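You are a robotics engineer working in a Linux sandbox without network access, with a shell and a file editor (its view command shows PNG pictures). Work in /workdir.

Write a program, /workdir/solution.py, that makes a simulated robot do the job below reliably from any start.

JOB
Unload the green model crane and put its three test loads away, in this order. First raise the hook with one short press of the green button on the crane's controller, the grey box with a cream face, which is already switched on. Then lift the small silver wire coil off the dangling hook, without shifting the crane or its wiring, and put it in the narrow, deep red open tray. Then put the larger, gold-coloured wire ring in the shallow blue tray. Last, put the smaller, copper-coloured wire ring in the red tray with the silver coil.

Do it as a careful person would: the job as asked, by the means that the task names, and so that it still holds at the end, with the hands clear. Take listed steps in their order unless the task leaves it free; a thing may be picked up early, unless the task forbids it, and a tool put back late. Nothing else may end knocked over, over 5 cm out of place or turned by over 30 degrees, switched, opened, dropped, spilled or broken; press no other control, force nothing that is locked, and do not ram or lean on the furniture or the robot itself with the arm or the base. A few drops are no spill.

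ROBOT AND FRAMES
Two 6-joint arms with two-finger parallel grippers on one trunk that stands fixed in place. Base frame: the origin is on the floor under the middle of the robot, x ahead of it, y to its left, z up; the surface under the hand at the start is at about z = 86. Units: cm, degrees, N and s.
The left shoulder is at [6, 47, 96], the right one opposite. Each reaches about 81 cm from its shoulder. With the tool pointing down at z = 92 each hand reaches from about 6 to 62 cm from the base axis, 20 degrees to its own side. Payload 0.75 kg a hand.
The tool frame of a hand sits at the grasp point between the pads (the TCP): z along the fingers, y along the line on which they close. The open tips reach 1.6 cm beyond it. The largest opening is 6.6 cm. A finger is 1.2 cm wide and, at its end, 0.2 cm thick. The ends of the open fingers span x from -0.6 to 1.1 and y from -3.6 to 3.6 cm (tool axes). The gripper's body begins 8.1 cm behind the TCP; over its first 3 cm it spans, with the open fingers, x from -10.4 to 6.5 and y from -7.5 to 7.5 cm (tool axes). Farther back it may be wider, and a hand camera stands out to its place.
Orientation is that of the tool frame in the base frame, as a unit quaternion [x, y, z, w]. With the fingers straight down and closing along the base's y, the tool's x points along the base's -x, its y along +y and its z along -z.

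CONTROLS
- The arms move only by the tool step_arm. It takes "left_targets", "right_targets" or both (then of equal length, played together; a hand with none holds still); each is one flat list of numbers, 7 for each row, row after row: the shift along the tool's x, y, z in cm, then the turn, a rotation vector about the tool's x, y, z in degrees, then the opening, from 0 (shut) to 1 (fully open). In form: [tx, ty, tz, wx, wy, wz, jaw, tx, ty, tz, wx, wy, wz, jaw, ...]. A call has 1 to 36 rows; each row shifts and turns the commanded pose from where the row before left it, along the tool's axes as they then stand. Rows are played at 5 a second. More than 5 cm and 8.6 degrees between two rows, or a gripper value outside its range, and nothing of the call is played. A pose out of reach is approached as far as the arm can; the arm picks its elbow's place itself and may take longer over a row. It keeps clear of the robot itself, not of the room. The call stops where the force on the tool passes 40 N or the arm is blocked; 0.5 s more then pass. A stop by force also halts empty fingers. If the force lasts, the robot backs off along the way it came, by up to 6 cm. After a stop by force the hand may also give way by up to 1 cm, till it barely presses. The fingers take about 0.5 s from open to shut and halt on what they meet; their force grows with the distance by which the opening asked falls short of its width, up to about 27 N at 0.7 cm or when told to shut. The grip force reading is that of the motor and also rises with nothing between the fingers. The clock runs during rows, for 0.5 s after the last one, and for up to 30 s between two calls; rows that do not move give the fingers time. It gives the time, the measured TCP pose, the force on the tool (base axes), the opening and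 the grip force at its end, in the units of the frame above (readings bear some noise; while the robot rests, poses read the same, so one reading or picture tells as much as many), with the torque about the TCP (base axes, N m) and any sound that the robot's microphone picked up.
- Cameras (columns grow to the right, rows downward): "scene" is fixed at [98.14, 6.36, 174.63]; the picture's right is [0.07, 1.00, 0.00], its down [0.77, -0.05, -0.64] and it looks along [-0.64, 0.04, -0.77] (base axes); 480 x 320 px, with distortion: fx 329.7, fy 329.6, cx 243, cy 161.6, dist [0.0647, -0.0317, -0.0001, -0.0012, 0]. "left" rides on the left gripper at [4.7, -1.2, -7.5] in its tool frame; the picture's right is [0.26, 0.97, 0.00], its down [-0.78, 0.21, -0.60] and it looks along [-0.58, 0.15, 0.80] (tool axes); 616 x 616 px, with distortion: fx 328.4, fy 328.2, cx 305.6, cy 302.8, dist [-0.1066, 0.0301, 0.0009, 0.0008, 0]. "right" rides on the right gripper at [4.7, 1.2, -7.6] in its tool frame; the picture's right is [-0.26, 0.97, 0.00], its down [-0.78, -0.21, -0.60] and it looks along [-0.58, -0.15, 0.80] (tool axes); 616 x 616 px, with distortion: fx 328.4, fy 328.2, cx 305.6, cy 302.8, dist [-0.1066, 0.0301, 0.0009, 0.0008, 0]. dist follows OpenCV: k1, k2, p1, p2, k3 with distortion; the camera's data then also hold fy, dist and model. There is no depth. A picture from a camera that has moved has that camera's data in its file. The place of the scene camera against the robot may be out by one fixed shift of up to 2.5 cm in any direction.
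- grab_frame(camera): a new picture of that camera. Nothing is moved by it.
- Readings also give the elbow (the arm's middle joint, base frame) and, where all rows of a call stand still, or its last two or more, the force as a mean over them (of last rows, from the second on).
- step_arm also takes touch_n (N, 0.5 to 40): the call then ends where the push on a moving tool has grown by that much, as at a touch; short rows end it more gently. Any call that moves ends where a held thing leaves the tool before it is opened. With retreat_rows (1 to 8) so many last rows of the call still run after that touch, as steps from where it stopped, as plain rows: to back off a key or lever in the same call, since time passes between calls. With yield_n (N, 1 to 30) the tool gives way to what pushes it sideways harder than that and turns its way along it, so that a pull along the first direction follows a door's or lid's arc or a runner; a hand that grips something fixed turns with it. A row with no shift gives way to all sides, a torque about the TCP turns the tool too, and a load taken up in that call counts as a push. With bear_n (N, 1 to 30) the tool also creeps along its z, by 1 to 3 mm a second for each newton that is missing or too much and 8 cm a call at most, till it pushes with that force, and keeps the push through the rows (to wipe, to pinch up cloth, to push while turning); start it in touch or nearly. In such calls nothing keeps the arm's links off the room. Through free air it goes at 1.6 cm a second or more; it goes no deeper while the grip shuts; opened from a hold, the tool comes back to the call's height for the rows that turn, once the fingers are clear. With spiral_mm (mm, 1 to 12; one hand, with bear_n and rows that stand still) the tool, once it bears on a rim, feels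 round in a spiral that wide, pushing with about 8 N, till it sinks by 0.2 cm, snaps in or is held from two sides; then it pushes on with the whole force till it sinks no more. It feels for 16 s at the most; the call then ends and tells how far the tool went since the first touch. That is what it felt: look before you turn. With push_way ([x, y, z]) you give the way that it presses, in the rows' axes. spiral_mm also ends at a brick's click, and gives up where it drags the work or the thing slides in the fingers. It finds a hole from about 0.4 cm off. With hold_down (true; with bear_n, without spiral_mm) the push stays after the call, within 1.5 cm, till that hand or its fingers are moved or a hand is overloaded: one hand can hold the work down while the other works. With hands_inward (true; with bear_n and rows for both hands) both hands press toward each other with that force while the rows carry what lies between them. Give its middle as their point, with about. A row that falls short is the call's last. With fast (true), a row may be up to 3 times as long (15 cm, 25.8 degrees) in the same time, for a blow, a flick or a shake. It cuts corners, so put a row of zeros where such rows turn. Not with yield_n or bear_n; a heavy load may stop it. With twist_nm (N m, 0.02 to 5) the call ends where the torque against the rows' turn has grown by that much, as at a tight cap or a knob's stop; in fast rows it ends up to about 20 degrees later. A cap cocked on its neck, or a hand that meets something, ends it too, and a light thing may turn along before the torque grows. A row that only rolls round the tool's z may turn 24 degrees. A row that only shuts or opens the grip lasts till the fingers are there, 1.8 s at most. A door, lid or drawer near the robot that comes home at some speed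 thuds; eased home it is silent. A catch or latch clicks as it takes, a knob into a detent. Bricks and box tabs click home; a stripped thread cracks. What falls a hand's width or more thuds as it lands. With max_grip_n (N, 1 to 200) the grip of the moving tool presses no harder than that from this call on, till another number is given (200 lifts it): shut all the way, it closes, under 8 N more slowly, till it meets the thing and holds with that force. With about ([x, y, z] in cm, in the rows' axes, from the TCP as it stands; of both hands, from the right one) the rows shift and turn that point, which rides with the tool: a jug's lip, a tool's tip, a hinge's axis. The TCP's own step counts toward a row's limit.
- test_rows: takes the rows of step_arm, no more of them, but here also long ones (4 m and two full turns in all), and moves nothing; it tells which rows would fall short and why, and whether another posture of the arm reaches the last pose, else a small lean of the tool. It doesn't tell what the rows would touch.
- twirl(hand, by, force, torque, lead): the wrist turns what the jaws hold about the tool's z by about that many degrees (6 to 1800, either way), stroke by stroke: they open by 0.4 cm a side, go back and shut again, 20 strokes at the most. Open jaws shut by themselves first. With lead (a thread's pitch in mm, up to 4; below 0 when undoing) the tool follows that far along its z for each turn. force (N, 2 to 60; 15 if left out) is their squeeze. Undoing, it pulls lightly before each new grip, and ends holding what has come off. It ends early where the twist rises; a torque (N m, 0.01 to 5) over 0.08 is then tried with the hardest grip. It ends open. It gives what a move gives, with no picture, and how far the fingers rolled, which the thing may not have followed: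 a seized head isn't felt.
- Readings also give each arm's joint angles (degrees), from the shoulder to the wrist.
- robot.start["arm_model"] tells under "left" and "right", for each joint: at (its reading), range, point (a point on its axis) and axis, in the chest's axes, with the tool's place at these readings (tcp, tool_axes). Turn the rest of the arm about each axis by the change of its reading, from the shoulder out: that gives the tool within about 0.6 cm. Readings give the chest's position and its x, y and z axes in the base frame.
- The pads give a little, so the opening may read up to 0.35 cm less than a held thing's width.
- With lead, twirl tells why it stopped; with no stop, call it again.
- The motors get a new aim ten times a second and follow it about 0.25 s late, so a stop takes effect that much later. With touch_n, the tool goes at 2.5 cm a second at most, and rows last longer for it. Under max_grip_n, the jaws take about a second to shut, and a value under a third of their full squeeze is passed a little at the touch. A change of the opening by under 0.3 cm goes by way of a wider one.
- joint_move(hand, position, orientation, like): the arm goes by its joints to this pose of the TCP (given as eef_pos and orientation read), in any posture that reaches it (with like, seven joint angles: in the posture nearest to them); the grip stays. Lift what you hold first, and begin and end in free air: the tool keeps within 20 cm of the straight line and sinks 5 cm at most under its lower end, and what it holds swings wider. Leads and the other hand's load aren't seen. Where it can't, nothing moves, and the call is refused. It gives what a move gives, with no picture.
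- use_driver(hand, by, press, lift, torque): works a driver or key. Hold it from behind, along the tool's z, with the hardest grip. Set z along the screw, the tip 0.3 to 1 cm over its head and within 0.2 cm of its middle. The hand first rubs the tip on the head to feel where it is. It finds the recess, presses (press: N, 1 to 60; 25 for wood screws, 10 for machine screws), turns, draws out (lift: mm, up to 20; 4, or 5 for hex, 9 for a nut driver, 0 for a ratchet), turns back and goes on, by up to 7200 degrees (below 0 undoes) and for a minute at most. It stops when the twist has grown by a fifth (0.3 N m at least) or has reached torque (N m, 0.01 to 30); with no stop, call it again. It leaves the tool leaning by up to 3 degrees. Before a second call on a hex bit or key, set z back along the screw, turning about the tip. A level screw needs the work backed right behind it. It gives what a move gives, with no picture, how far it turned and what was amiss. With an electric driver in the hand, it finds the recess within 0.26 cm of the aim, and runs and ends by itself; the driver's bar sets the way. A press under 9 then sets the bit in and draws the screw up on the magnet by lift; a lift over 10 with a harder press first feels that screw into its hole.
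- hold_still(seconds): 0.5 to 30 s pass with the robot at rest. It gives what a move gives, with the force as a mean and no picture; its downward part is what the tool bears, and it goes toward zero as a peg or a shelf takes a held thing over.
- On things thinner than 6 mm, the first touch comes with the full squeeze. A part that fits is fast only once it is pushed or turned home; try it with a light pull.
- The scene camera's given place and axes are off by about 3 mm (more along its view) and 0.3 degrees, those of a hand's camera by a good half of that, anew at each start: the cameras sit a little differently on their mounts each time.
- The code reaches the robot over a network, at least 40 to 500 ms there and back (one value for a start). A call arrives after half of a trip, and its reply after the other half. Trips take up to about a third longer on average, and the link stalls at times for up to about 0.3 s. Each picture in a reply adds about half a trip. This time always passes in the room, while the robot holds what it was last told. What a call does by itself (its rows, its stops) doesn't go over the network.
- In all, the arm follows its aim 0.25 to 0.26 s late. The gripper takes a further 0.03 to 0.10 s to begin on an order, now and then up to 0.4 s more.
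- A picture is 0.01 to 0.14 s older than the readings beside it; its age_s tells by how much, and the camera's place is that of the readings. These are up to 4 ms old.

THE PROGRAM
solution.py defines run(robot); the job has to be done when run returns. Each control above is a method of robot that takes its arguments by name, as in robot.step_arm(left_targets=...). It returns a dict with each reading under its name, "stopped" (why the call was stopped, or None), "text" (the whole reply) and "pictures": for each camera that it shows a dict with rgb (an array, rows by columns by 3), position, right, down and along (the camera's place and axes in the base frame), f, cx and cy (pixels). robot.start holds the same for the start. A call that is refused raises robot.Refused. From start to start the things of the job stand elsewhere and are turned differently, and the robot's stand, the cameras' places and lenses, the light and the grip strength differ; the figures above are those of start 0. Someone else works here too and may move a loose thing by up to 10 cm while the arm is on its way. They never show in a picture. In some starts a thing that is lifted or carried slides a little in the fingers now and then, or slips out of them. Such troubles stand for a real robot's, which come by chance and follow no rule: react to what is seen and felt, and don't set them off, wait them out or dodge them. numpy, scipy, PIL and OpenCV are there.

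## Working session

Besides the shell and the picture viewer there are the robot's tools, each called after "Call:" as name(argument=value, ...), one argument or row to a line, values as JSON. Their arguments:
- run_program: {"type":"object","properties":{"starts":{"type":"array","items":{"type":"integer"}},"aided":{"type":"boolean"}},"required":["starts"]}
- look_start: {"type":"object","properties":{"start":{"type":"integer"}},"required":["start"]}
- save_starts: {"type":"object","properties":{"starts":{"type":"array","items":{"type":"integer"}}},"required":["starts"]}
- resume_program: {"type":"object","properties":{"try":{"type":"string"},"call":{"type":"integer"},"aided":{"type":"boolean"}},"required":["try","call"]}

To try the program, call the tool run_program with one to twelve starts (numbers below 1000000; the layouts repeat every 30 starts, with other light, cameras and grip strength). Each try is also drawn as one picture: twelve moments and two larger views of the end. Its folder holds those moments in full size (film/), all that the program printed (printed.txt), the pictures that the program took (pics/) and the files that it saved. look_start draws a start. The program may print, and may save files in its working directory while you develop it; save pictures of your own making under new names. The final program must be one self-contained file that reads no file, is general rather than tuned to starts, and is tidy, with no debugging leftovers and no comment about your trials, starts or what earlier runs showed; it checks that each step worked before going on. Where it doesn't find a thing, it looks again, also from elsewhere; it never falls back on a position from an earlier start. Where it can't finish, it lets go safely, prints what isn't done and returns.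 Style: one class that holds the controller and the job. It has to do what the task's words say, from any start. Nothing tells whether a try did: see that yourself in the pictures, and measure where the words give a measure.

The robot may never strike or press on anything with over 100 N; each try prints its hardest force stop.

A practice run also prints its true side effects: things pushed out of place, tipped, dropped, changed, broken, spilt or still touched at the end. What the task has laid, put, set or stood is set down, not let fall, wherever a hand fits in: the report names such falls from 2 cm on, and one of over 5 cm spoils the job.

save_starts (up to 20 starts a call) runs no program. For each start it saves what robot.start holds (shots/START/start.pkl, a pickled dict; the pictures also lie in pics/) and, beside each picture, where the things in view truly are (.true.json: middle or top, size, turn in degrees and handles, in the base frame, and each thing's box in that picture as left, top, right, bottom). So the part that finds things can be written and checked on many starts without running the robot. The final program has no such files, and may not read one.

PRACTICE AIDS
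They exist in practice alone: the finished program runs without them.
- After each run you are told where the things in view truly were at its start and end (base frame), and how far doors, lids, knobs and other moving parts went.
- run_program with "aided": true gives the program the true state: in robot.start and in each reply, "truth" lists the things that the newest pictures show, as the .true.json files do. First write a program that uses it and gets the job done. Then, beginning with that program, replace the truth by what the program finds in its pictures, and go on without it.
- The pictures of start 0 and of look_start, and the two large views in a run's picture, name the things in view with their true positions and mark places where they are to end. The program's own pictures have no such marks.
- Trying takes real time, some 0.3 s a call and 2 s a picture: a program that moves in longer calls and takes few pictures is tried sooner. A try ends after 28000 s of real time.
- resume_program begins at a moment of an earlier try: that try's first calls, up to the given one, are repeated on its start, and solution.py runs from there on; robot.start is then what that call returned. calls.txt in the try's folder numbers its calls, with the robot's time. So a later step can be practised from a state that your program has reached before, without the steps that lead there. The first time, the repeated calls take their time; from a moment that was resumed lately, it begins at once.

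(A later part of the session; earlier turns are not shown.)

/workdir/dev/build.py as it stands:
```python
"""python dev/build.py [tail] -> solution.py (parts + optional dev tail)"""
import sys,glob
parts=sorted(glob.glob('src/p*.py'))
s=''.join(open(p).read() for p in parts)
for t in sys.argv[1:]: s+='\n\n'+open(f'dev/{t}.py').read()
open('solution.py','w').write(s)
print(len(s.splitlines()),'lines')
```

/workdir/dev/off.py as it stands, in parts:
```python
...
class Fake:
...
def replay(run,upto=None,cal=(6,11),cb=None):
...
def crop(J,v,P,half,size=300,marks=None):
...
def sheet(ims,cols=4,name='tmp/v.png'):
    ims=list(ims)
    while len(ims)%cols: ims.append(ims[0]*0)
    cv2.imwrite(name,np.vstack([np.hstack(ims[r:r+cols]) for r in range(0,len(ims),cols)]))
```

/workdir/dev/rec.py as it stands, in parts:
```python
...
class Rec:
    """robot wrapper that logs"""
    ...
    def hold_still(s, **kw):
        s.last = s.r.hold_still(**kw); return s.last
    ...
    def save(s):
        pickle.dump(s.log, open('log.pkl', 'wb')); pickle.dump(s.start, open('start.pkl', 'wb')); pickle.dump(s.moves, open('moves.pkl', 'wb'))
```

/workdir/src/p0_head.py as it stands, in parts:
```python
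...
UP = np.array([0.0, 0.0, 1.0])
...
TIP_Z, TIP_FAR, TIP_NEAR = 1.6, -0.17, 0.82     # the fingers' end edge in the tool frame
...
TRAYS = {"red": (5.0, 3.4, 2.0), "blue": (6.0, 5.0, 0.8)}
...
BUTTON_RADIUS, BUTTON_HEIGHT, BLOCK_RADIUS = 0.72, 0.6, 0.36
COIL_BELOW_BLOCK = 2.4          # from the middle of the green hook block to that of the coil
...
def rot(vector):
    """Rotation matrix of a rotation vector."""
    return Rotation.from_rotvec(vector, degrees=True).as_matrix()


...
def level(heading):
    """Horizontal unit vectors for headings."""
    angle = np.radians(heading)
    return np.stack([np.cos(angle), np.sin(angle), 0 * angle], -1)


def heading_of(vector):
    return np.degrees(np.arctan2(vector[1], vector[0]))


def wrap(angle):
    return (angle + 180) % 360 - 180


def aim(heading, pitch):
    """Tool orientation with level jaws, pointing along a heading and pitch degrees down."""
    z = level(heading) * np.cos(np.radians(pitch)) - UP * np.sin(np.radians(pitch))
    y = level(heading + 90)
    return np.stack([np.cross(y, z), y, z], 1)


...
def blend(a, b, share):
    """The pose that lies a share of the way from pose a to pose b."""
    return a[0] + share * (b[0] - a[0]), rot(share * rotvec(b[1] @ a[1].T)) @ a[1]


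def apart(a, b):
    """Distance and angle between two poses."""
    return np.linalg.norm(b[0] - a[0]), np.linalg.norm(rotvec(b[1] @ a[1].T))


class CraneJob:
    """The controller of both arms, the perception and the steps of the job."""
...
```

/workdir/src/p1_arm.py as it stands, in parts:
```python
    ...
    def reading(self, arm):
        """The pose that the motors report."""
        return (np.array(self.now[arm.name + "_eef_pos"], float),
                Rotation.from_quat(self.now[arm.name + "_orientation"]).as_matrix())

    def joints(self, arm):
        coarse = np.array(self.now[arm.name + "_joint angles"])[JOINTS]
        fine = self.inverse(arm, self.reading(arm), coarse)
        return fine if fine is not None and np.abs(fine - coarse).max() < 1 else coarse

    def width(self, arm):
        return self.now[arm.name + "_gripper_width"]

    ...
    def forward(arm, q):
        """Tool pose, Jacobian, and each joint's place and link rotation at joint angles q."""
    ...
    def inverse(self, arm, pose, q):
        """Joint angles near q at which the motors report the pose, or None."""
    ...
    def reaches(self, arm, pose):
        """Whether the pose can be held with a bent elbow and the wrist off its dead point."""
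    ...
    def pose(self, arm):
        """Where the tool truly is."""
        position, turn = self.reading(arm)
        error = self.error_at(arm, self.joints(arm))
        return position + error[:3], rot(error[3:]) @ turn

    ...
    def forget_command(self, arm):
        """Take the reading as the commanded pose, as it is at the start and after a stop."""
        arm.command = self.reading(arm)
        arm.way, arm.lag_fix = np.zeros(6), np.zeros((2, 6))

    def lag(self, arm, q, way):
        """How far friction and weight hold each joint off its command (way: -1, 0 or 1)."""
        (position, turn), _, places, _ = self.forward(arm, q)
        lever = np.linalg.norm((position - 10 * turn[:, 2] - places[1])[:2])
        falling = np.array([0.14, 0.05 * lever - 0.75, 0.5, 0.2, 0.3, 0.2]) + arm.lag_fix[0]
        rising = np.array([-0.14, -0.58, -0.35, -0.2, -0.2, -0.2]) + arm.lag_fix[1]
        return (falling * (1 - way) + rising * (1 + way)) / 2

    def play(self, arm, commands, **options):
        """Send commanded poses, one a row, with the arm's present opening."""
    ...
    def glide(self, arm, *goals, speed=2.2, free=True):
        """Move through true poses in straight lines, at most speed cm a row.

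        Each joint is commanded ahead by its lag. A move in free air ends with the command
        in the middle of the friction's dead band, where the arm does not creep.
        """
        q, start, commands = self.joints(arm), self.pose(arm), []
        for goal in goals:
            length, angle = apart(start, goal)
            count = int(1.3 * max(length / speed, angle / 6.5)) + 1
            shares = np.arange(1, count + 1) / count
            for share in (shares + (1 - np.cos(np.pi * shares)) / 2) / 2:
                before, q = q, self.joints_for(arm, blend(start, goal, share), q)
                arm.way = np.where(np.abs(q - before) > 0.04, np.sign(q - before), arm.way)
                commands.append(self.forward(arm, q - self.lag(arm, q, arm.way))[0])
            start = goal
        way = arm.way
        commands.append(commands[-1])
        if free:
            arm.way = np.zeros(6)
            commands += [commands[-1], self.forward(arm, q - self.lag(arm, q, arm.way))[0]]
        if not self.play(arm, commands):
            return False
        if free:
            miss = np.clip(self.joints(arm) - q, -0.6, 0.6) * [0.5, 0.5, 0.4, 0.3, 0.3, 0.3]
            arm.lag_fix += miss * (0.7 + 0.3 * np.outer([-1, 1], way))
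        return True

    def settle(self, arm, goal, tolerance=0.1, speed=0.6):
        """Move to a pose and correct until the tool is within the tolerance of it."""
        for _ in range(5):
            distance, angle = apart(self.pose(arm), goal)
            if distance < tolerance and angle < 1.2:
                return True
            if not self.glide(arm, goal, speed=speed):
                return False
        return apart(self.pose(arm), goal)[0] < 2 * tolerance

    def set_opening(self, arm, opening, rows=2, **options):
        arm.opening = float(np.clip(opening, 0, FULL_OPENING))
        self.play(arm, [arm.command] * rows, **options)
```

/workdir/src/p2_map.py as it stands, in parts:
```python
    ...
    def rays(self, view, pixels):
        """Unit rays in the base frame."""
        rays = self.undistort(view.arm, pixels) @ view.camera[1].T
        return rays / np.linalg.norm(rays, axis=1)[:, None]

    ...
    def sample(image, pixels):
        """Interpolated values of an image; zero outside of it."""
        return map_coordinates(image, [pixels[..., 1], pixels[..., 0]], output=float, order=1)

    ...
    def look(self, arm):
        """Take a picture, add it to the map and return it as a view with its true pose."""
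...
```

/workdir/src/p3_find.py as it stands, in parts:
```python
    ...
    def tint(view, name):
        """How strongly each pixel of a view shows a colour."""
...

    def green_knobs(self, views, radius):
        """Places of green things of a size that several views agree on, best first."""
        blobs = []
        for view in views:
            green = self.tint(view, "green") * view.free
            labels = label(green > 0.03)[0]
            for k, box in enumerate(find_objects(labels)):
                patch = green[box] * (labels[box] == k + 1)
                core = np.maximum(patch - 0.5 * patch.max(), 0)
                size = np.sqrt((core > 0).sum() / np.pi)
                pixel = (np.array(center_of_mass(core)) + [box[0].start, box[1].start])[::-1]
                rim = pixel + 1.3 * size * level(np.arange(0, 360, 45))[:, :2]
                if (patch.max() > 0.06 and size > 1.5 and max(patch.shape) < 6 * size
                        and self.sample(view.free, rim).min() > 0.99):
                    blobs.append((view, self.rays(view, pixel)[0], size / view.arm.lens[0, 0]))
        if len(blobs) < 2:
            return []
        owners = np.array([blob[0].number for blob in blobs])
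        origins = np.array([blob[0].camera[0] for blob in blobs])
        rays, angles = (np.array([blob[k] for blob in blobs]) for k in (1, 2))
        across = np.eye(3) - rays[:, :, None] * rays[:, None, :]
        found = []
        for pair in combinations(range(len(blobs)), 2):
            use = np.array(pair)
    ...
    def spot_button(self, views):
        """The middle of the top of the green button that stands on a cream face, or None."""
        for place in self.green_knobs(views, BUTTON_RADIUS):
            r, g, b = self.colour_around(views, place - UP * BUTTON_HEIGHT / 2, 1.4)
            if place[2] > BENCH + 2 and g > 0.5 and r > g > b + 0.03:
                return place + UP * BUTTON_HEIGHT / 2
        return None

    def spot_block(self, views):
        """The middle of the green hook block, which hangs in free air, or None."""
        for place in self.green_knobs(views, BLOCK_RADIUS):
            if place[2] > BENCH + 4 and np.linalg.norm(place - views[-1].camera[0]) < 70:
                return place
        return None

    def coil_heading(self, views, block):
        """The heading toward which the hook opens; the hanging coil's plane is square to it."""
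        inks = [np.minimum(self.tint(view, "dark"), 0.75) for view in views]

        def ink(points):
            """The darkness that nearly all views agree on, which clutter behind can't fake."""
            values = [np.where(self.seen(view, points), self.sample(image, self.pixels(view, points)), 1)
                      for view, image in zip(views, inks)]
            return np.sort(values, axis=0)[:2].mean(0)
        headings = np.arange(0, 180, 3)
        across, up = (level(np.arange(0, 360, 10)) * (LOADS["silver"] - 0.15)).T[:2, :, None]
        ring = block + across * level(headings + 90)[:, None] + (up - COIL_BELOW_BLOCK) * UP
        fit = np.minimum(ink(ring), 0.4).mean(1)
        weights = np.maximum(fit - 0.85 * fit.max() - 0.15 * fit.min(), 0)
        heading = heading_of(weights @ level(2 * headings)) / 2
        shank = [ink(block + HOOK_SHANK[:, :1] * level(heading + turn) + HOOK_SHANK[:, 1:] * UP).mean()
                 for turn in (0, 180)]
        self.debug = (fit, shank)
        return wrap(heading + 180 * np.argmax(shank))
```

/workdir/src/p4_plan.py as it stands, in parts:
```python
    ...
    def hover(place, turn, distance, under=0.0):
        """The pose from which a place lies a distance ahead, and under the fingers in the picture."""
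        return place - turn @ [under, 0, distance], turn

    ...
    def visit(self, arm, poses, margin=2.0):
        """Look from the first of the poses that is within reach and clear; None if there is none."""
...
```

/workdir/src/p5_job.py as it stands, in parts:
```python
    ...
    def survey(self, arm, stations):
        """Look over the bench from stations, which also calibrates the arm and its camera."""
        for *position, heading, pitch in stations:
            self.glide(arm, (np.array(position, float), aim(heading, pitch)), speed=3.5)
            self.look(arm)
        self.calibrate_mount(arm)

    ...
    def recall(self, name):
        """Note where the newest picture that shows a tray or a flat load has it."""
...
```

```bash
cd /workdir; cat > tmp/lag2.py <<'EOF'
exec(open('dev/off.py').read())
def moves(run):
    f=Fake();f.start=pickle.load(open(f'runs/{run}/start.pkl','rb'));J=CraneJob(f);out=[]
    for tag,kw,rep in pickle.load(open(f'runs/{run}/moves.pkl','rb')):
        for arm in (J.left,J.right):
            if arm.name+'_targets' not in kw: continue
            q0=J.joints(arm);qs=[];q=q0
            for row in np.reshape(kw[arm.name+'_targets'],(-1,7)):
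                p,t=arm.command;arm.command=(p+t@row[:3],t@rot(row[3:6]));q=J.inverse(arm,arm.command,q);qs.append(q)
            J.now=rep;out.append((tag,arm.name,q0,np.array(qs),J.joints(arm),rep,J.lag(arm,q,-np.ones(6))[1]))
    return out
if __name__=='__main__':
  for run in sys.argv[2:]:
    print(run)
    for tag,name,q0,qs,q,rep,l in moves(run):
        if name==sys.argv[1]: print(f'{tag:10}',len(qs),'moved',q-q0,'lag',q-qs[-1],'lag(-2)',q-qs[-2] if len(qs)>1 else '','%.2f'%l,'z %.2f'%rep[name+'_eef_pos'][2])
EOF
python tmp/lag2.py left 009_start27 009_start1 | sed 's/  */ /g'
```

```text
009_start27
 14 moved [ 53.64 -24.91 22.35 -1.94 -4.18 43.45] lag [ 1. -0.01 0.45 -1.06 -0.11 0.91] lag(-2) [ 0.86 0.52 0.88 -0.86 0.14 0.71] 0.49 z 106.79
 4 moved [-0.2 0.11 -0.35 0.16 0.3 -0.09] lag [ 0.96 0. 0.31 -0.95 0.04 0.89] lag(-2) [ 1.01 -0.54 0.78 -1.1 -0.2 1.04] 0.49 z 106.92
 9 moved [ 5.75 9.66 -2.76 4.72 -14.69 -22.69] lag [ 0.59 0.32 0.48 -0.87 -0.54 0.53] lag(-2) [ 0.45 -0.37 0.97 -1.07 -0.31 0.73] 0.80 z 104.32
 9 moved [ 18.28 14.84 -17.4 -13.13 1.41 47.14] lag [ 0.58 0.85 0.43 -1.1 0.04 0.65] lag(-2) [ 0.46 -0.02 0.95 -0.84 -0.14 0.42] 1.21 z 105.24
 9 moved [-30.58 -24.27 38.53 27.05 -35.54 -62.55] lag [ 0.48 0.25 0.58 -1.45 -0.48 1.09] lag(-2) [ 0.58 0.79 0.05 -1.65 -0.32 1.28] 0.68 z 101.37
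 9 moved [ 6.2 24.31 -32.36 -5.05 26.01 -8.59] lag [ 0.43 0.5 0.42 -1.21 -0.36 0.48] lag(-2) [ 0.34 -0.3 0.92 -0.96 -0.49 0.73] 1.22 z 102.38
button 13 moved [ 17.87 35.2 -41.68 -24.01 -0.52 68.81] lag [ 0.12 1.64 -0.21 -0.97 0.27 0.15] lag(-2) [ 0.02 0.4 0.29 -0.77 0.12 -0.1 ] 2.08 z 97.25
button 13 moved [-11.05 -0.48 0.59 29.32 -0.35 -68.16] lag [ 0.22 1.47 -0.33 -1.28 0.21 0.44] lag(-2) [ 0.38 0.32 0.11 -1.46 0.1 0.72] 2.08 z 97.80
button 3 moved [ 0.02 0. 0.03 -0.01 -0.04 0.01] lag [ 0.25 1.47 -0.29 -1.28 0.17 0.45] lag(-2) [ 0.25 1.47 -0.29 -1.28 0.17 0.45] 2.08 z 97.78
button 9 moved [ 5.68 7.61 -14.12 -14.62 7.36 34.31] lag [ 0.2 1.47 -0.33 -1.05 0.65 0.11] lag(-2) [ 0.06 0.3 0.04 -0.82 0.57 -0.17] 2.19 z 97.12
button 11 moved [ 0.05 5.57 -4.42 -0.23 -1.23 0.4 ] lag [ 0.29 1.58 -0.01 -1.26 0.27 0.46] lag(-2) [ 0.29 0.4 0.29 -1.26 0.3 0.16] 2.28 z 94.00
button 4 moved [-0.11 -0.28 1.68 0.3 -1.2 -0.44] lag [ 0.18 1.36 1.67 -1.02 -0.89 0.04] lag(-2) [ 0.18 2.53 1.66 -1.23 -0.85 0.34] 2.28 z 93.37
button 5 moved [ 0.08 0.41 -1.58 -0.23 1.08 0.28] lag [ 0.23 1.73 0.26 -1.25 0.06 0.25] lag(-2) [ 0.07 0.59 0.58 -1.25 0.07 -0.02] 2.28 z 93.80
button 4 moved [-0.02 -0.3 0.03 0.29 -0.07 -0.1 ] lag [ 0.2 1.53 0.33 -1.02 0.01 0.14] lag(-2) [ 0.2 2.64 0.65 -1.23 -0. -0.13] 2.28 z 94.13
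button 4 moved [ 0.01 0.09 -0.41 0.07 0.18 0.01] lag [ 0.2 1.62 -0.04 -0.94 0.19 0.11] lag(-2) [ 0.2 1.62 0.31 -0.94 0.19 -0.17] 2.28 z 94.28
button 4 moved [ 0.02 -0.15 -0.46 -0.36 0.24 -0.05] lag [ 0.21 1.23 -0.17 -1.26 0.36 0.08] lag(-2) [ 0.21 0.13 0.15 -1.05 0.35 -0.22] 2.28 z 94.72
button 5 moved [ 0.01 0.21 -0.13 0.28 0.3 0.38] lag [ 0.22 1.32 -0.39 -1.03 0.73 0.43] lag(-2) [ 0.22 0.17 -0.67 -1.22 0.74 0.11] 2.28 z 94.53
button 4 moved [-0.11 -0.09 0.19 0.18 -0.36 -0.55] lag [ 0.11 1.19 -0.32 -0.84 0.5 -0.08] lag(-2) [ 0.11 0.01 -0.66 -0.65 0.56 0.22] 2.28 z 94.56
button 4 moved [ 0.03 0.95 0.04 -0.11 -0.1 0.09] lag [ 0.11 2.06 -0.35 -0.9 0.45 -0.05] lag(-2) [-0.05 0.86 -0.72 -0.7 0.54 -0.32] 2.28 z 93.47
button 5 moved [ 0.13 -0.53 0.63 -0.44 -0.38 0.42] lag [ 0.21 1.74 0.21 -1.32 0.11 0.31] lag(-2) [ 0.21 2.86 -0.19 -1.1 0.22 0.03] 2.28 z 93.70
button 2 moved [-0.12 -0.2 1.51 0.57 -1.33 -0.28] lag [ 0.28 2.86 -0.03 -1. 0.24 0.36] lag(-2) [ 0.28 2.86 -0.03 -1. 0.24 0.36] 2.27 z 93.12
button 5 moved [-0.07 -1.13 -7.97 -0.03 6.75 0.05] lag [ 0.21 -0.22 1.47 -0.87 -0.5 -0.11] lag(-2) [ 0.21 -0.22 1.47 -0.87 -0.5 -0.11] 2.27 z 98.72
press 0.3 13 moved [ 0.05 0.53 5.72 -0.49 -4.84 -0.17] lag [ 0.04 1.08 -0.53 -1.14 0.69 -0.27] lag(-2) [ 0.21 -0.06 -0.88 -0.95 0.77 0. ] 2.28 z 95.01
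press 0.3 5 moved [ 0.24 0.7 0.67 0.15 -0.4 0.58] lag [ 0.23 1.6 0.02 -1. 0.37 0.22] lag(-2) [ 0.08 0.38 -0.39 -1. 0.5 -0.01] 2.28 z 93.83
press 0.3 4 moved [-0. -0.11 0.79 -0.23 -0.59 0.04] lag [ 0.26 1.55 0.87 -1.22 -0.22 0.29] lag(-2) [ 0.39 2.75 1.23 -1.04 -0.21 0.51] 2.28 z 93.51
press 0.3 5 moved [-0.15 0.09 -0.75 0.08 0.38 -0.06] lag [ 0.14 1.67 0.28 -1.17 0.05 0.27] lag(-2) [ 0.29 1.67 0.72 -1.33 -0.07 0.5 ] 2.28 z 93.85
press 0.3 4 moved [ 0.16 -0.2 -0.76 0.23 0.54 -0.22] lag [ 0.28 1.52 -0.39 -0.95 0.54 0.07] lag(-2) [ 0.14 2.73 0.07 -1.12 0.41 0.32] 2.28 z 94.51
press 0.3 5 moved [-0.01 0.17 2.92 -0.02 -2.09 -0.06] lag [ 0.31 1.8 0.41 -0.77 0.06 0. ] lag(-2) [ 0.31 1.8 0.41 -0.77 0.06 0. ] 2.28 z 92.67
press 0.3 5 moved [-0.14 0.02 -8.68 0.04 7.16 -0.15] lag [ 0.17 0.28 0.41 -0.59 0.09 -0.57] lag(-2) [ 0.17 0.28 0.41 -0.59 0.09 -0.57] 2.28 z 97.38
009_start1
 15 moved [ 57.18 -24.69 22.39 -1.94 -4.66 47.23] lag [ 1. 0.38 0.29 -1.07 -0.33 1.04] lag(-2) [ 0.87 -0.15 0.72 -0.87 -0.08 0.84] 0.49 z 106.71
 4 moved [-0.41 0.02 -0.37 0.4 0.34 -0.42] lag [ 0.83 0.44 -0.01 -0.83 -0.07 0.65] lag(-2) [ 0.88 0.91 0.44 -0.98 -0.29 0.8 ] 0.49 z 106.94
 10 moved [ 8.54 7.93 -2.39 6.54 -12.58 -22.48] lag [ 0.78 0.07 0.46 -1.24 -0.07 0.6 ] lag(-2) [ 0.64 -0.6 0.89 -1.44 0.14 0.8 ] 0.77 z 104.98
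 9 moved [ 11.04 14.79 -12.14 -12.09 -7.51 40.66] lag [ 0.33 0.96 0.35 -1.19 -0.07 0.46] lag(-2) [ 0.24 0.05 0.83 -0.94 0.15 0.24] 1.18 z 103.50
 9 moved [-28.12 -23.14 33.37 26.22 -27.19 -60.02] lag [ 0.75 0.04 0.72 -1.38 -0.57 0.82] lag(-2) [ 0.87 0.63 0.23 -1.59 -0.36 1.04] 0.67 z 101.30
 9 moved [ 5.41 24.72 -33. -3.37 27.36 -9.86] lag [ 0.28 0.42 0.22 -1.2 0.15 0.29] lag(-2) [ 0.12 -0.39 0.66 -0.94 -0.02 0.55] 1.21 z 102.63
button 12 moved [ 17.96 25.82 -27.07 -23.15 -1.49 68.67] lag [ 0.32 0.96 0.46 -1.13 0.13 0.28] lag(-2) [ 0.11 -0.18 0.88 -0.93 -0.01 0.04] 1.85 z 97.15
button 13 moved [ -9.36 0.26 -0.49 21.59 0.07 -65.34] lag [ 0.14 1.25 -0.06 -1.03 0.03 0.08] lag(-2) [ 0.37 0.13 0.38 -1.2 -0.09 0.33] 1.85 z 97.60
button 3 moved [ 0.07 -0.05 0.47 -0.25 -0.46 0.19] lag [ 0.21 1.2 0.41 -1.28 -0.43 0.27] lag(-2) [ 0.21 1.2 0.41 -1.28 -0.43 0.27] 1.85 z 97.38
button 9 moved [ 4.89 7.1 -12.15 -10.79 7.29 32.9 ] lag [ 0.27 1.17 0.01 -1.28 0.35 0.23] lag(-2) [ 0.09 0.05 0.39 -1.1 0.24 0. ] 1.98 z 96.71
button 10 moved [-0.02 1.88 2.75 0.41 -4.6 0.14] lag [ 0.28 1.38 0.33 -1.04 -0. 0.24] lag(-2) [ 0.28 0.26 -0.03 -1.19 0.08 0.24] 2.01 z 93.56
button 4 moved [ 0.02 -0. -0.28 -0.12 0.04 0.39] lag [ 0.29 1.46 0.09 -1.17 0.03 0.62] lag(-2) [ 0.29 2.55 0.42 -1.33 -0.05 0.38] 2.01 z 93.73
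button 4 moved [-0.02 -0.05 0.23 0.18 -0.2 -0.44] lag [ 0.28 1.5 0.28 -1.03 -0.18 0.24] lag(-2) [ 0.28 2.62 -0.04 -1.21 -0.18 0.45] 2.00 z 93.66
button 4 moved [ 0.04 -0.12 -0.13 -0.34 0.19 0.51] lag [ 0.31 1.45 0.18 -1.38 -0.03 0.73] lag(-2) [ 0.31 2.6 0.49 -1.38 -0.11 0.53] 2.00 z 93.84
button 4 moved [ 0.08 0.05 0.19 0.11 -0. -0.43] lag [ 0.4 1.53 0.36 -1.34 -0.04 0.38] lag(-2) [ 0.4 2.69 0.36 -1.52 -0.04 0.54] 2.00 z 93.68
button 4 moved [-0.18 -0.01 0.08 0.27 -0.1 -0.11] lag [ 0.27 1.65 0.32 -1.17 -0.06 0.3 ] lag(-2) [ 0.46 2.83 0.32 -1.37 0.01 0.3 ] 2.00 z 93.66
button 4 moved [ 0.07 -0.07 -0.01 -0.06 -0.06 0.17] lag [ 0.32 1.65 0.33 -1.24 -0.13 0.44] lag(-2) [ 0.14 2.87 0.63 -1.24 -0.2 0.28] 2.00 z 93.74
button 4 moved [-0.01 -0.06 -0.37 0.2 0.27 -0.04] lag [ 0.32 1.64 -0.02 -1.06 0.11 0.42] lag(-2) [ 0.32 2.87 0.29 -1.26 0.03 0.57] 2.00 z 94.01
button 4 moved [-0.03 -0.14 0.81 -0.09 -0.64 -0.05] lag [ 0.29 1.52 0.71 -1.13 -0.5 0.37] lag(-2) [ 0.29 2.77 0.43 -0.94 -0.43 0.37] 2.00 z 93.71
button 4 moved [-0.06 0.03 -0.6 -0.07 0.72 -0.11] lag [ 0.21 1.53 0.25 -1.19 0.12 0.25] lag(-2) [ 0.21 0.29 0.46 -1.19 0.1 0.25] 2.00 z 93.98
button 4 moved [ 0.08 -0.09 1.35 -0.09 -1.6 0.13] lag [ 0.07 -0.05 0.43 -1.3 -0.26 0.19] lag(-2) [ 0.07 -0.05 0.43 -1.3 -0.26 0.19] 2.01 z 93.39
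button 5 moved [-0.02 0.35 -4.35 0.08 5.04 0.06] lag [ 0.05 0.93 0.73 -1.06 -0.47 -0.22] lag(-2) [ 0.05 0.93 0.73 -1.06 -0.47 -0.22] 2.01 z 95.24
press 0.3 6 moved [ 0.12 -0.46 3.25 -0.08 -3.62 0.13] lag [ 0.37 1.24 0.59 -1.3 -0.1 0.51] lag(-2) [ 0.19 2.48 0.39 -1.3 -0.09 0.36] 2.00 z 94.04
press 0.3 4 moved [-0.12 0.02 -0.3 0.13 0.16 -0.25] lag [ 0.28 1.15 0.37 -1.19 0.05 0.3 ] lag(-2) [ 0.45 -0.04 0.54 -1.39 0.05 0.44] 2.00 z 94.19
press 0.3 4 moved [-0.02 0.22 0.13 0.15 -0.15 0.18] lag [ 0.25 1.27 0.49 -1.04 -0.07 0.45] lag(-2) [ 0.25 0.03 0.49 -1.04 -0.07 0.32] 2.01 z 93.91
press 0.3 4 moved [ 0.04 0.51 0.26 -0.3 -0.57 -0.04] lag [ 0.25 0.27 -0.33 -1.12 0.52 0.43] lag(-2) [ 0.25 0.27 -0.33 -1.12 0.52 0.43] 2.01 z 93.28
press 0.3 5 moved [-0.05 0.08 -2.88 0.05 4.08 0.07] lag [ 0.2 0.99 1.42 -0.91 -0.65 0.05] lag(-2) [ 0.2 0.99 1.42 -0.91 -0.65 0.05] 2.01 z 94.59
press 0.8 5 moved [ 0.02 -0.59 2.68 0.22 -3.81 -0.18] lag [ 0.23 1.06 0.86 -1.02 -0.43 0.32] lag(-2) [ 0.23 2.32 0.69 -1.22 -0.43 0.44] 2.01 z 93.89
press 0.8 4 moved [ 0.04 0.76 0.04 -0.24 -0.26 0.11] lag [ 0.24 0.28 -0.02 -1.05 0.36 0.41] lag(-2) [ 0.24 0.28 -0.02 -1.05 0.36 0.41] 2.02 z 93.12
press 0.8 6 moved [-0.06 0.12 -3.24 0.13 4.27 0.07] lag [ 0.19 1.01 1.41 -0.77 -0.64 0.03] lag(-2) [ 0.19 1.01 1.41 -0.77 -0.64 0.03] 2.02 z 94.60
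press 1.3 5 moved [ 0.23 -0.68 2.88 -0.33 -3.92 0.04] lag [ 0.38 1.19 0.67 -1.33 -0.4 0.48] lag(-2) [ 0.22 2.4 0.55 -1.15 -0.44 0.48] 2.01 z 93.87
press 1.3 4 moved [-0.07 0.44 0.26 0.05 -0.23 -0.22] lag [ 0.49 0.18 -0.07 -1.48 0.41 0.4 ] lag(-2) [ 0.49 0.18 -0.07 -1.48 0.41 0.4 ] 2.02 z 93.28
press 1.3 8 moved [-0.1 0.24 -4.06 0.24 4.56 0.25] lag [ 0.39 1.03 0.56 -1.07 -0.3 0.18] lag(-2) [ 0.39 1.03 0.56 -1.07 -0.3 0.18] 2.02 z 95.11
```

```bash
cd /workdir; python - <<'EOF'
import pickle,numpy as np
from scipy.spatial.transform import Rotation as R
for st in range(0,30,3):
    S=pickle.load(open(f'shots/{st}/start.pkl','rb'))
    print(st,[ (R.from_quat(S[h+'_orientation'])*R.from_quat([0,1,0,0]).inv()).as_rotvec(degrees=True).round(1).tolist() for h in('left','right')])
EOF
cat > tmp/lag3.py <<'EOF'
exec(open('dev/off.py').read())
def load(run,name):
    f=Fake();f.start=pickle.load(open(f'runs/{run}/start.pkl','rb'));J=CraneJob(f);out=[];arm=getattr(J,name);p0=arm.command[0]
    for tag,kw,rep in pickle.load(open(f'runs/{run}/moves.pkl','rb')):
        if arm.name+'_targets' not in kw: continue
        q0=J.joints(arm);cs=[]
        for row in np.reshape(kw[arm.name+'_targets'],(-1,7)):
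            p,t=arm.command;arm.command=(p+t@row[:3],t@rot(row[3:6]));cs.append(arm.command)
        J.now=rep
        if len(cs)>=7 and not tag.startswith('press') : out.append((cs,q0,J.joints(arm)))
    return J,arm,p0,out
for name in('right','left'):
  allr=[]
  for run in sys.argv[1:]:
    J,arm,p0,out=load(run,name)
    ways=[]
    for cs,q0,q in out:
        a=J.inverse(arm,cs[-5],q);b=J.inverse(arm,cs[-2],q);ways.append(np.sign(b-a)*(np.abs(b-a)>0.3))
    def res(x):
        r=[]
        for (cs,q0,q),w in zip(out,ways):
            p,t=cs[-2];E=rot(x[3:6]);qc=J.inverse(arm,(E@(p-p0)+p0+x[:3],E@t),q)
            r.append((q-qc-J.lag(arm,q,w))*np.abs(w))
        return np.ravel(r)
    fit=least_squares(res,np.zeros(6),diff_step=1e-2,x_scale=1,jac=lambda x:np.array([(res(x+0.05*e)-res(x))/0.05 for e in np.eye(6)]).T)
    r=fit.fun.reshape(-1,6);allr+=[np.c_[r,ways]]
    print(name,run,len(out),'E',fit.x,'rms',r.std(0))
  A=np.vstack(allr)
  for j in range(6): print(j,'falling %.2f±%.2f'%(A[A[:,6+j]<0,j].mean(),A[A[:,6+j]<0,j].std()),'rising %.2f±%.2f'%(A[A[:,6+j]>0,j].mean(),A[A[:,6+j]>0,j].std()))
EOF
python tmp/lag3.py 009_start27 009_start1 008_start{3,4,8,24,13}
```

```text
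0 [[-0.9, 1.8, 0.0], [-0.2, 0.5, 0.1]]
3 [[0.7, 0.5, 0.0], [-0.3, 0.3, 0.0]]
6 [[-1.1, 1.7, 0.1], [-0.3, 0.5, 0.0]]
9 [[-1.3, 1.7, -0.1], [-0.5, 0.5, 0.0]]
12 [[-1.3, 1.7, 0.1], [-0.3, 0.5, 0.1]]
15 [[-0.9, 2.1, 0.0], [-0.3, 0.5, 0.0]]
18 [[-1.0, 1.8, 0.0], [-0.5, 0.6, 0.1]]
21 [[-1.3, 1.7, 0.0], [-0.5, 0.3, 0.0]]
24 [[-1.4, 1.6, 0.0], [-0.5, 0.5, 0.1]]
27 [[-1.0, 1.8, 0.1], [-0.5, 0.3, 0.2]]
right 009_start27 10 E [ 0.04  0.08  0.06  0.47  0.02 -0.04] rms [0.16 0.22 0.21 0.22 0.21 0.25]
right 009_start1 10 E [ 0.02 -0.03  0.08  0.39  0.06  0.  ] rms [0.1  0.17 0.26 0.35 0.16 0.31]
right 008_start3 5 E [-0.01  0.1   0.11  0.3  -0.37  0.04] rms [0.17 0.18 0.11 0.25 0.12 0.2 ]
right 008_start4 5 E [ 0.01  0.07  0.09  0.31 -0.09 -0.12] rms [0.19 0.09 0.11 0.19 0.11 0.09]
right 008_start8 6 E [ 0.04  0.05 -0.    0.19  0.08  0.04] rms [0.15 0.12 0.19 0.2  0.14 0.2 ]
right 008_start24 6 E [-0.02 -0.    0.23  0.59  0.01 -0.07] rms [0.16 0.08 0.18 0.18 0.21 0.25]
right 008_start13 6 E [-0.03  0.03  0.11 -0.25 -0.28 -0.12] rms [0.15 0.11 0.11 0.18 0.1  0.17]
0 falling -0.08±0.14 rising 0.08±0.15
1 falling 0.06±0.16 rising 0.15±0.17
2 falling -0.05±0.20 rising 0.13±0.17
3 falling -0.14±0.33 rising 0.04±0.22
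4 falling 0.05±0.13 rising 0.28±0.17
5 falling 0.01±0.21 rising -0.05±0.30
left 009_start27 9 E [ 0.15 -0.1   0.27  0.91 -0.27 -0.02] rms [0.1  0.23 0.21 0.13 0.28 0.14]
left 009_start1 9 E [ 0.15 -0.05  0.41  1.   -0.28 -0.12] rms [0.11 0.22 0.21 0.13 0.24 0.12]
left 008_start3 6 E [-0.03  0.09  0.35 -0.72 -0.15 -0.06] rms [0.07 0.12 0.14 0.21 0.15 0.14]
left 008_start4 6 E [ 0.05  0.01  0.44  1.04 -0.19 -0.05] rms [0.12 0.21 0.11 0.13 0.14 0.14]
left 008_start8 6 E [ 0.17 -0.07  0.36  0.71 -0.4  -0.27] rms [0.13 0.19 0.11 0.2  0.21 0.25]
left 008_start24 6 E [-0.03 -0.06  0.49  1.12 -0.08  0.07] rms [0.19 0.17 0.12 0.14 0.1  0.24]
left 008_start13 6 E [ 0.09  0.02  0.45  0.93 -0.34 -0.11] rms [0.18 0.15 0.08 0.26 0.11 0.22]
0 falling -0.05±0.16 rising 0.01±0.12
1 falling 0.04±0.24 rising 0.04±0.20
2 falling 0.10±0.18 rising 0.15±0.22
3 falling -0.07±0.12 rising 0.14±0.20
4 falling 0.00±0.15 rising 0.32±0.18
5 falling 0.02±0.18 rising 0.04±0.21
```

```bash
cd /workdir; python - <<'EOF'
s=open('src/p1_arm.py').read()
s=s.replace('''        """Take the reading as the commanded pose, as it is at the start and after a stop."""
        arm.command = self.reading(arm)
        arm.way, arm.lag_fix = np.zeros(6), np.zeros((2, 6))
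''','''        """Take the reading as a first guess of the commanded pose, at the start and after a stop."""
        arm.command, arm.way, arm.doubt = self.reading(arm), np.zeros(6), 0.7 ** 2
''')
s=s.replace('''np.array([0.14, 0.05 * lever - 0.75, 0.5, 0.2, 0.3, 0.2]) + arm.lag_fix[0]''','''np.array([0.08, 0.05 * lever - 0.75, 0.45, 0.1, 0.25, 0.18])''')
s=s.replace('''np.array([-0.14, -0.58, -0.35, -0.2, -0.2, -0.2]) + arm.lag_fix[1]''','''np.array([-0.08, -0.52, -0.28, -0.1, 0.0, -0.18])''')
a=s.index('        way = arm.way\n'); b=s.index('    def settle')
s=s[:a]+'''        commands.append(commands[-1])
        if free:
            arm.way = np.zeros(6)
            rest = q - self.lag(arm, q, arm.way)
            commands += [commands[-1], self.forward(arm, rest)[0]]
        arm.doubt += 0.05 ** 2 + (0.006 * apart(arm.command, commands[-1])[0]) ** 2
        if not self.play(arm, commands):
            return False
        if free:
            gain = arm.doubt / (arm.doubt + 0.18 ** 2)
            arm.command = self.forward(arm, rest + gain * np.clip(self.joints(arm) - q, -2, 2))[0]
            arm.doubt *= 1 - gain
        return True

'''+s[b:]
s=s.replace('''        in the middle of the friction's dead band, where the arm does not creep.
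''','''        in the middle of the friction's dead band, where the arm does not creep; where the arm
        then rests tells more exactly what the command is.
''')
open('src/p1_arm.py','w').write(s)

s=open('src/p3_find.py').read()
a=s.index('    def green_knobs'); b=s.index('        if len(blobs) < 2:')
s=s[:a]+'''    def green_blobs(self, view):
        """The compact green blobs of a view, each as its ray and its angular radius."""
        green, blobs = self.tint(view, "green") * view.free, []
        labels = label(green > 0.03)[0]
        for k, box in enumerate(find_objects(labels)):
            patch = green[box] * (labels[box] == k + 1)
            core = np.maximum(patch - 0.5 * patch.max(), 0)
            size = np.sqrt((core > 0).sum() / np.pi)
            pixel = (np.array(center_of_mass(core)) + [box[0].start, box[1].start])[::-1]
            rim = pixel + 1.3 * size * level(np.arange(0, 360, 45))[:, :2]
            if (patch.max() > 0.06 and size > 1.5 and max(patch.shape) < 6 * size
                    and self.sample(view.free, rim).min() > 0.99):
                blobs.append((self.rays(view, pixel)[0], size / view.arm.lens[0, 0]))
        return blobs

    def green_knobs(self, views, radius):
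        """Places of green things of a size that several views agree on, best first."""
        blobs = [(view, *blob) for view in views for blob in self.green_blobs(view)]
'''+s[b:]
s=s.replace('''    def coil_heading(''','''    def track_block(self, view, rest):
        """Where one view sees the hook block, on the upright plane through its resting place."""
        origin, places = view.camera[0], []
        toward = level(heading_of(rest - origin))
        for ray, angle in self.green_blobs(view):
            distance = (rest - origin) @ toward / max(ray @ toward, 1e-3)
            offset = origin + distance * ray - rest
            if (abs(angle * distance / BLOCK_RADIUS - 1) < 0.4 and np.linalg.norm(offset[:2]) < 2.5
                    and -1.5 < offset[2] < 4.5):
                places.append((np.linalg.norm(offset * [1, 1, 0.3]), rest + offset))
        return min(places, key=lambda item: item[0], default=(0, None))[1]

    def coil_heading(''')
open('src/p3_find.py','w').write(s)
EOF
cat > dev/ex7.py <<'EOF'
def run(robot):
    r = Rec(robot); J = CraneJob(r); J.note = print
    L, R = J.left, J.right
    def truth():
        T = {}
        for l in r.log[-2:]:
            T.update({t['name']: t for t in l['reply'].get('truth', [])})
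        c = T.get('solder coil', {}); h = T.get('crane hook', {})
        return c.get('centre'), c.get('yaw'), c.get('tilt'), h.get('centre'), h.get('now')
    try:
        J.glide(L, (np.array([30, 38, 107.]), aim(-10, 85)), speed=3.5)
        J.survey(R, ((30, -24, 104, 0, 88), (24, -20, 103, 35, 90), (28, -9, 104, 50, 85), (32, -6, 104, 5, 70), (35, -17, 102, 25, 80), (37, -27, 103, 45, 65)))
        J.survey(L, ((30, 38, 107, -10, 85), (34, 30, 104, -40, 78), (37, 20, 104, -15, 72), (37, 34, 101, -35, 55), (43, 28, 102, -55, 72)))
        for n in TRAYS: J.recall(n)
        block = J.things['block'] = J.spot_block(J.views)
        r.tag = 'hook'
        J.set_opening(R, 3.5)
        vs = [J.visit(R, [J.hover(block - UP, aim(h, 40), d) for d in (9, 11, 13)]) for h in (5, 25, 60, 42)]
        block = J.things['block'] = J.spot_block(vs); opens = J.coil_heading(vs, block)
        before = J.track_block(vs[-1], block)
        r.tag = 'button'
        B = J.spot_button(J.views); b = J.bearing(L, B)
        pitch = next(p for p in (75, 68, 60, 52, 45) if J.reaches(L, (B + 5 * UP, aim(b, p))))
        vs = [J.visit(L, [J.hover(B, aim(b + h, pitch - 5), 7)]) for h in (25, -25)]
        J.set_opening(L, 0, rows=3)
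        turn = aim(b, pitch)
        vs.append(J.visit(L, [J.hover(B, turn, 5.5, 1.5)]))
        B = J.spot_button(vs)
        def at(h): return B + h * UP - turn @ [TIP_NEAR - 0.15, 0, TIP_Z] + UP * 0.15 * np.cos(np.radians(pitch)), turn
        J.settle(L, at(1.5), 0.2)
        J.glide(L, at(0.6), speed=0.4, free=False)
        z0 = J.pose(L)[0][2] - at(0)[0][2]
        p, t = L.command
        down = (p - UP * (z0 + 1.6), t)
        J.play(L, [blend(L.command, down, 0.5)] + [down] * 3 + [(p + 3 * UP, t)] * 3)
        J.robot.hold_still(seconds=1)
        rise = J.track_block(J.look(R), block)[2] - before[2]
        print('z0 %.2f rise %.2f' % (z0, rise), block, opens, truth())
        block = J.things['block'] = block + rise * UP
        r.tag = 'obs'
        J.set_opening(L, 5)
        v = J.visit(L, [J.hover(block - UP, aim(J.bearing(L, block) + h, 40), 12) for h in (10, 0)])
        rest = J.track_block(v, block); print('left sees', rest - block)
        coil = block - COIL_BELOW_BLOCK * UP
        bearing = J.bearing(R, coil)
        along = opens + 90 if abs(wrap(opens + 90 - bearing)) < 90 else opens - 90
        sgn = np.sign(wrap(bearing - along))
        def grip(turn, back=0): return coil - turn @ [0.03, 0, TIP_Z - 0.1 + back], turn
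        turn = next(t for t in (aim(along + sgn * k, 38) for k in (0, 6, 12, 18, 24, 30)) if J.reaches(R, (grip(t)[0] + UP, t)))
        J.set_opening(R, 2.0)
        r.tag = 'near'
        v = J.visit(R, [grip(turn, 4.5)], margin=1.0)
        now = J.track_block(v, block); print('near', heading_of(turn[:, 2]), None if now is None else now - block)
        if now is not None: coil = now - COIL_BELOW_BLOCK * UP
        def both(tag):
            r.tag = tag; J.look(R); s = J.track_block(J.look(L), block)
            print(tag, 'hand', J.pose(R)[0] - grip(turn)[0], 'w', J.width(R), J.now['right_grip_force'], 'block', None if s is None else s - rest, truth())
        J.settle(R, grip(turn, 1.9), 0.15); both('pre')
        J.settle(R, grip(turn), 0.15, speed=0.5); both('at')
        J.set_opening(R, 0, rows=6, max_grip_n=8); both('shut')
        side = turn[:, 1] * np.sign(turn[:, 1] @ level(opens))
        p0 = J.pose(R)[0]
        for s, u in ((0.5, 0.25), (1.0, 0.55), (1.5, 0.9)):
            J.glide(R, (p0 + s * side + u * UP, turn), speed=0.2, free=False); both(f'{s}')
        J.glide(R, (p0 + 1.5 * side + 0.9 * UP - 1.5 * level(along), turn), speed=0.3); both('back')
    except Exception:
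        traceback.print_exc()
    r.save()
EOF
python dev/build.py rec ex7
```

```text
1064 lines
```

Call:
run_program(
  starts=[1],
  aided=true,
)

```text
start 1: the program ran to its end; ended at 112 s after 74 calls; force stops 0; side effects: solder coil is still touched; picture: runs/010_start1/film.png
truly, at the start (base frame, cm): hook up button middle [54.2, 15.0, 90.3], slid to -0.0 (shut 0.0, open 0.3); solder coil middle [62.3, -5.5, 91.7], turned -118.0 degrees; small red tray middle [35.0, -11.0, 87.0], turned -133.0 degrees; brass wire coil middle [42.7, -22.0, 86.2], turned -90.0 degrees; blue load tray middle [32.1, -2.8, 86.4], turned 163.0 degrees; copper wire coil middle [47.7, -12.0, 86.2], turned -90.0 degrees; blue shop towel middle [37.3, 61.3, 86.1]; crane controller plug middle [55.3, 69.0, 90.3], turned -90.0 degrees; crane controller cord middle [51.7, 50.1, 87.0]; hoist line middle [62.3, -5.5, 96.3], slid to 0.0 (shut -4.4, open 6.9); soldering iron rest middle [67.1, 54.0, 88.3], turned -90.0 degrees; crane hook middle [62.3, -5.5, 93.7], turned to -0.0 degrees (shut -100.0, open 100.0); connector box middle [60.2, -5.9, 88.0], turned -85.0 degrees; soldering iron middle [67.6, 54.0, 89.7], turned 180.0 degrees; control cable middle [56.7, 2.3, 86.3]; solder reel middle [73.0, 66.0, 87.4], turned -90.0 degrees
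truly, at the end (base frame, cm): hook up button middle [54.2, 15.0, 90.3], slid to -0.0 (shut 0.0, open 0.3); solder coil middle [60.1, -6.0, 93.6], turned -116.0 degrees; small red tray middle [35.0, -11.0, 87.0], turned -133.0 degrees; brass wire coil middle [42.7, -22.0, 86.2], turned -90.0 degrees; blue load tray middle [32.1, -2.8, 86.4], turned 163.0 degrees; copper wire coil middle [47.7, -12.0, 86.2], turned -90.0 degrees; crane hook middle [62.4, -5.5, 94.9], turned to 6.9 degrees (shut -100.0, open 100.0); hoist line middle [62.4, -5.5, 97.4], slid to -1.13 (shut -4.4, open 6.9); hoist line middle [62.4, -5.5, 98.4], slid to -0.76 (shut -3.0, open 4.6); hoist line middle [62.4, -5.5, 99.5], slid to -0.38 (shut -1.5, open 2.4); connector box middle [60.2, -5.9, 88.0], turned -85.0 degrees; hoist line middle [62.4, -5.5, 100.5], turned to -0.2 degrees (shut -80.0, open 80.0); dark red supply wire middle [64.9, -5.6, 88.7]; red wire middle [62.5, -3.1, 87.9]; crane boom middle [67.0, -10.4, 95.2], turned to 0.0 degrees (shut 0.0, open 360.0); servo lead middle [66.4, -5.3, 89.3]
truly, parts that move: hook up button slides from 0 (shut) to 3 (open) mm: -0 at the start, -0 to -0 on the way, -0 at the end; hoist line slides from -44 (shut) to 69 (open) mm: 0 at the start, -11.3 to 0 on the way, -11.3 at the end; crane hook turns from -100 (shut) to 100 (open) degrees: -0 at the start, -0.8 to 6.9 on the way, 6.9 at the end; swing left button slides from 0 (shut) to 3 (open) mm: -0 at the start, -0 to -0 on the way, -0 at the end; swing right button slides from 0 (shut) to 3 (open) mm: -0 at the start, -0 to -0 on the way, -0 at the end; crane power switch turns from -12 (shut) to 12 (open) degrees: 12 at the start, 12 to 12 on the way, 12 at the end; hook down button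 slides from 0 (shut) to 3 (open) mm: -0 at the start, -0 to -0 on the way, -0 at the end; crane boom turns from 0 (shut) to 360 (open) degrees: -0 at the start, -0 to -0 on the way, 0 at the end
z0 0.47 rise 1.10 [61.88 -5.15 93.8 ] 153.35826127227847 ([62.3, -5.5, 92.9], -118.0, 0, [62.3, -5.5, 94.9], -0.0)
left sees [-0.05 -0.09  0.08]
near 63.35826127227847 [-0.12  0.08 -0.02]
pre hand [-0.5  -1.25  1.23] w 2.02 0.0 block [-0.1  -0.19 -0.16] ([62.3, -5.5, 92.9], -118.0, 0, [62.3, -5.5, 94.9], -0.0)
at hand [ 0.05 -0.1   0.13] w 2.02 0.2 block [-0.1  -0.19 -0.08] ([62.3, -5.5, 92.9], -118.0, 0, [62.3, -5.5, 94.9], -0.0)
shut hand [ 0.04 -0.09  0.13] w 0.3 8.1 block [-0.12 -0.23 -0.1 ] ([62.3, -5.5, 92.9], -116.0, 0, [62.3, -5.5, 94.9], -0.8)
0.5 hand [-0.42  0.22  0.3 ] w 0.3 7.7 block [-0.11 -0.2  -0.21] ([61.8, -5.2, 93.0], -116.0, 1, [62.0, -5.3, 94.9], 2.6)
1.0 hand [-0.96  0.23  0.72] w 0.3 7.8 block [-0.11 -0.21 -0.01] ([61.3, -5.1, 93.4], -116.0, 0, [62.4, -5.5, 94.9], 6.9)
1.5 hand [-1.39  0.59  0.99] w 0.3 8.0 block [-0.12 -0.23 -0.02] ([60.9, -4.8, 93.7], -116.0, 0, [62.4, -5.5, 94.9], 6.9)
back hand [-2.14 -0.67  0.96] w 0.3 7.8 block [-0.11 -0.21 -0.09] ([60.1, -6.0, 93.6], -116.0, 1, [62.4, -5.5, 94.9], 6.9)
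```

```bash
cd /workdir; cat > tmp/t7.py <<'EOF'
exec(open('dev/off.py').read())
J=replay(sys.argv[1],cal=(5,10))
P=np.array([61.8,-5.1,93.0]);ims=[]
for name in('right','left'):
    vs=[v for v in J.all[-15:] if v.arm.name==name]
    for v in vs[-8:]: ims.append(crop(J,v,P,3.5,340))
    while len(ims)%4: ims.append(ims[0]*0)
sheet(ims,4)
EOF
python tmp/t7.py 010_start1
```

```text
(no output)
```

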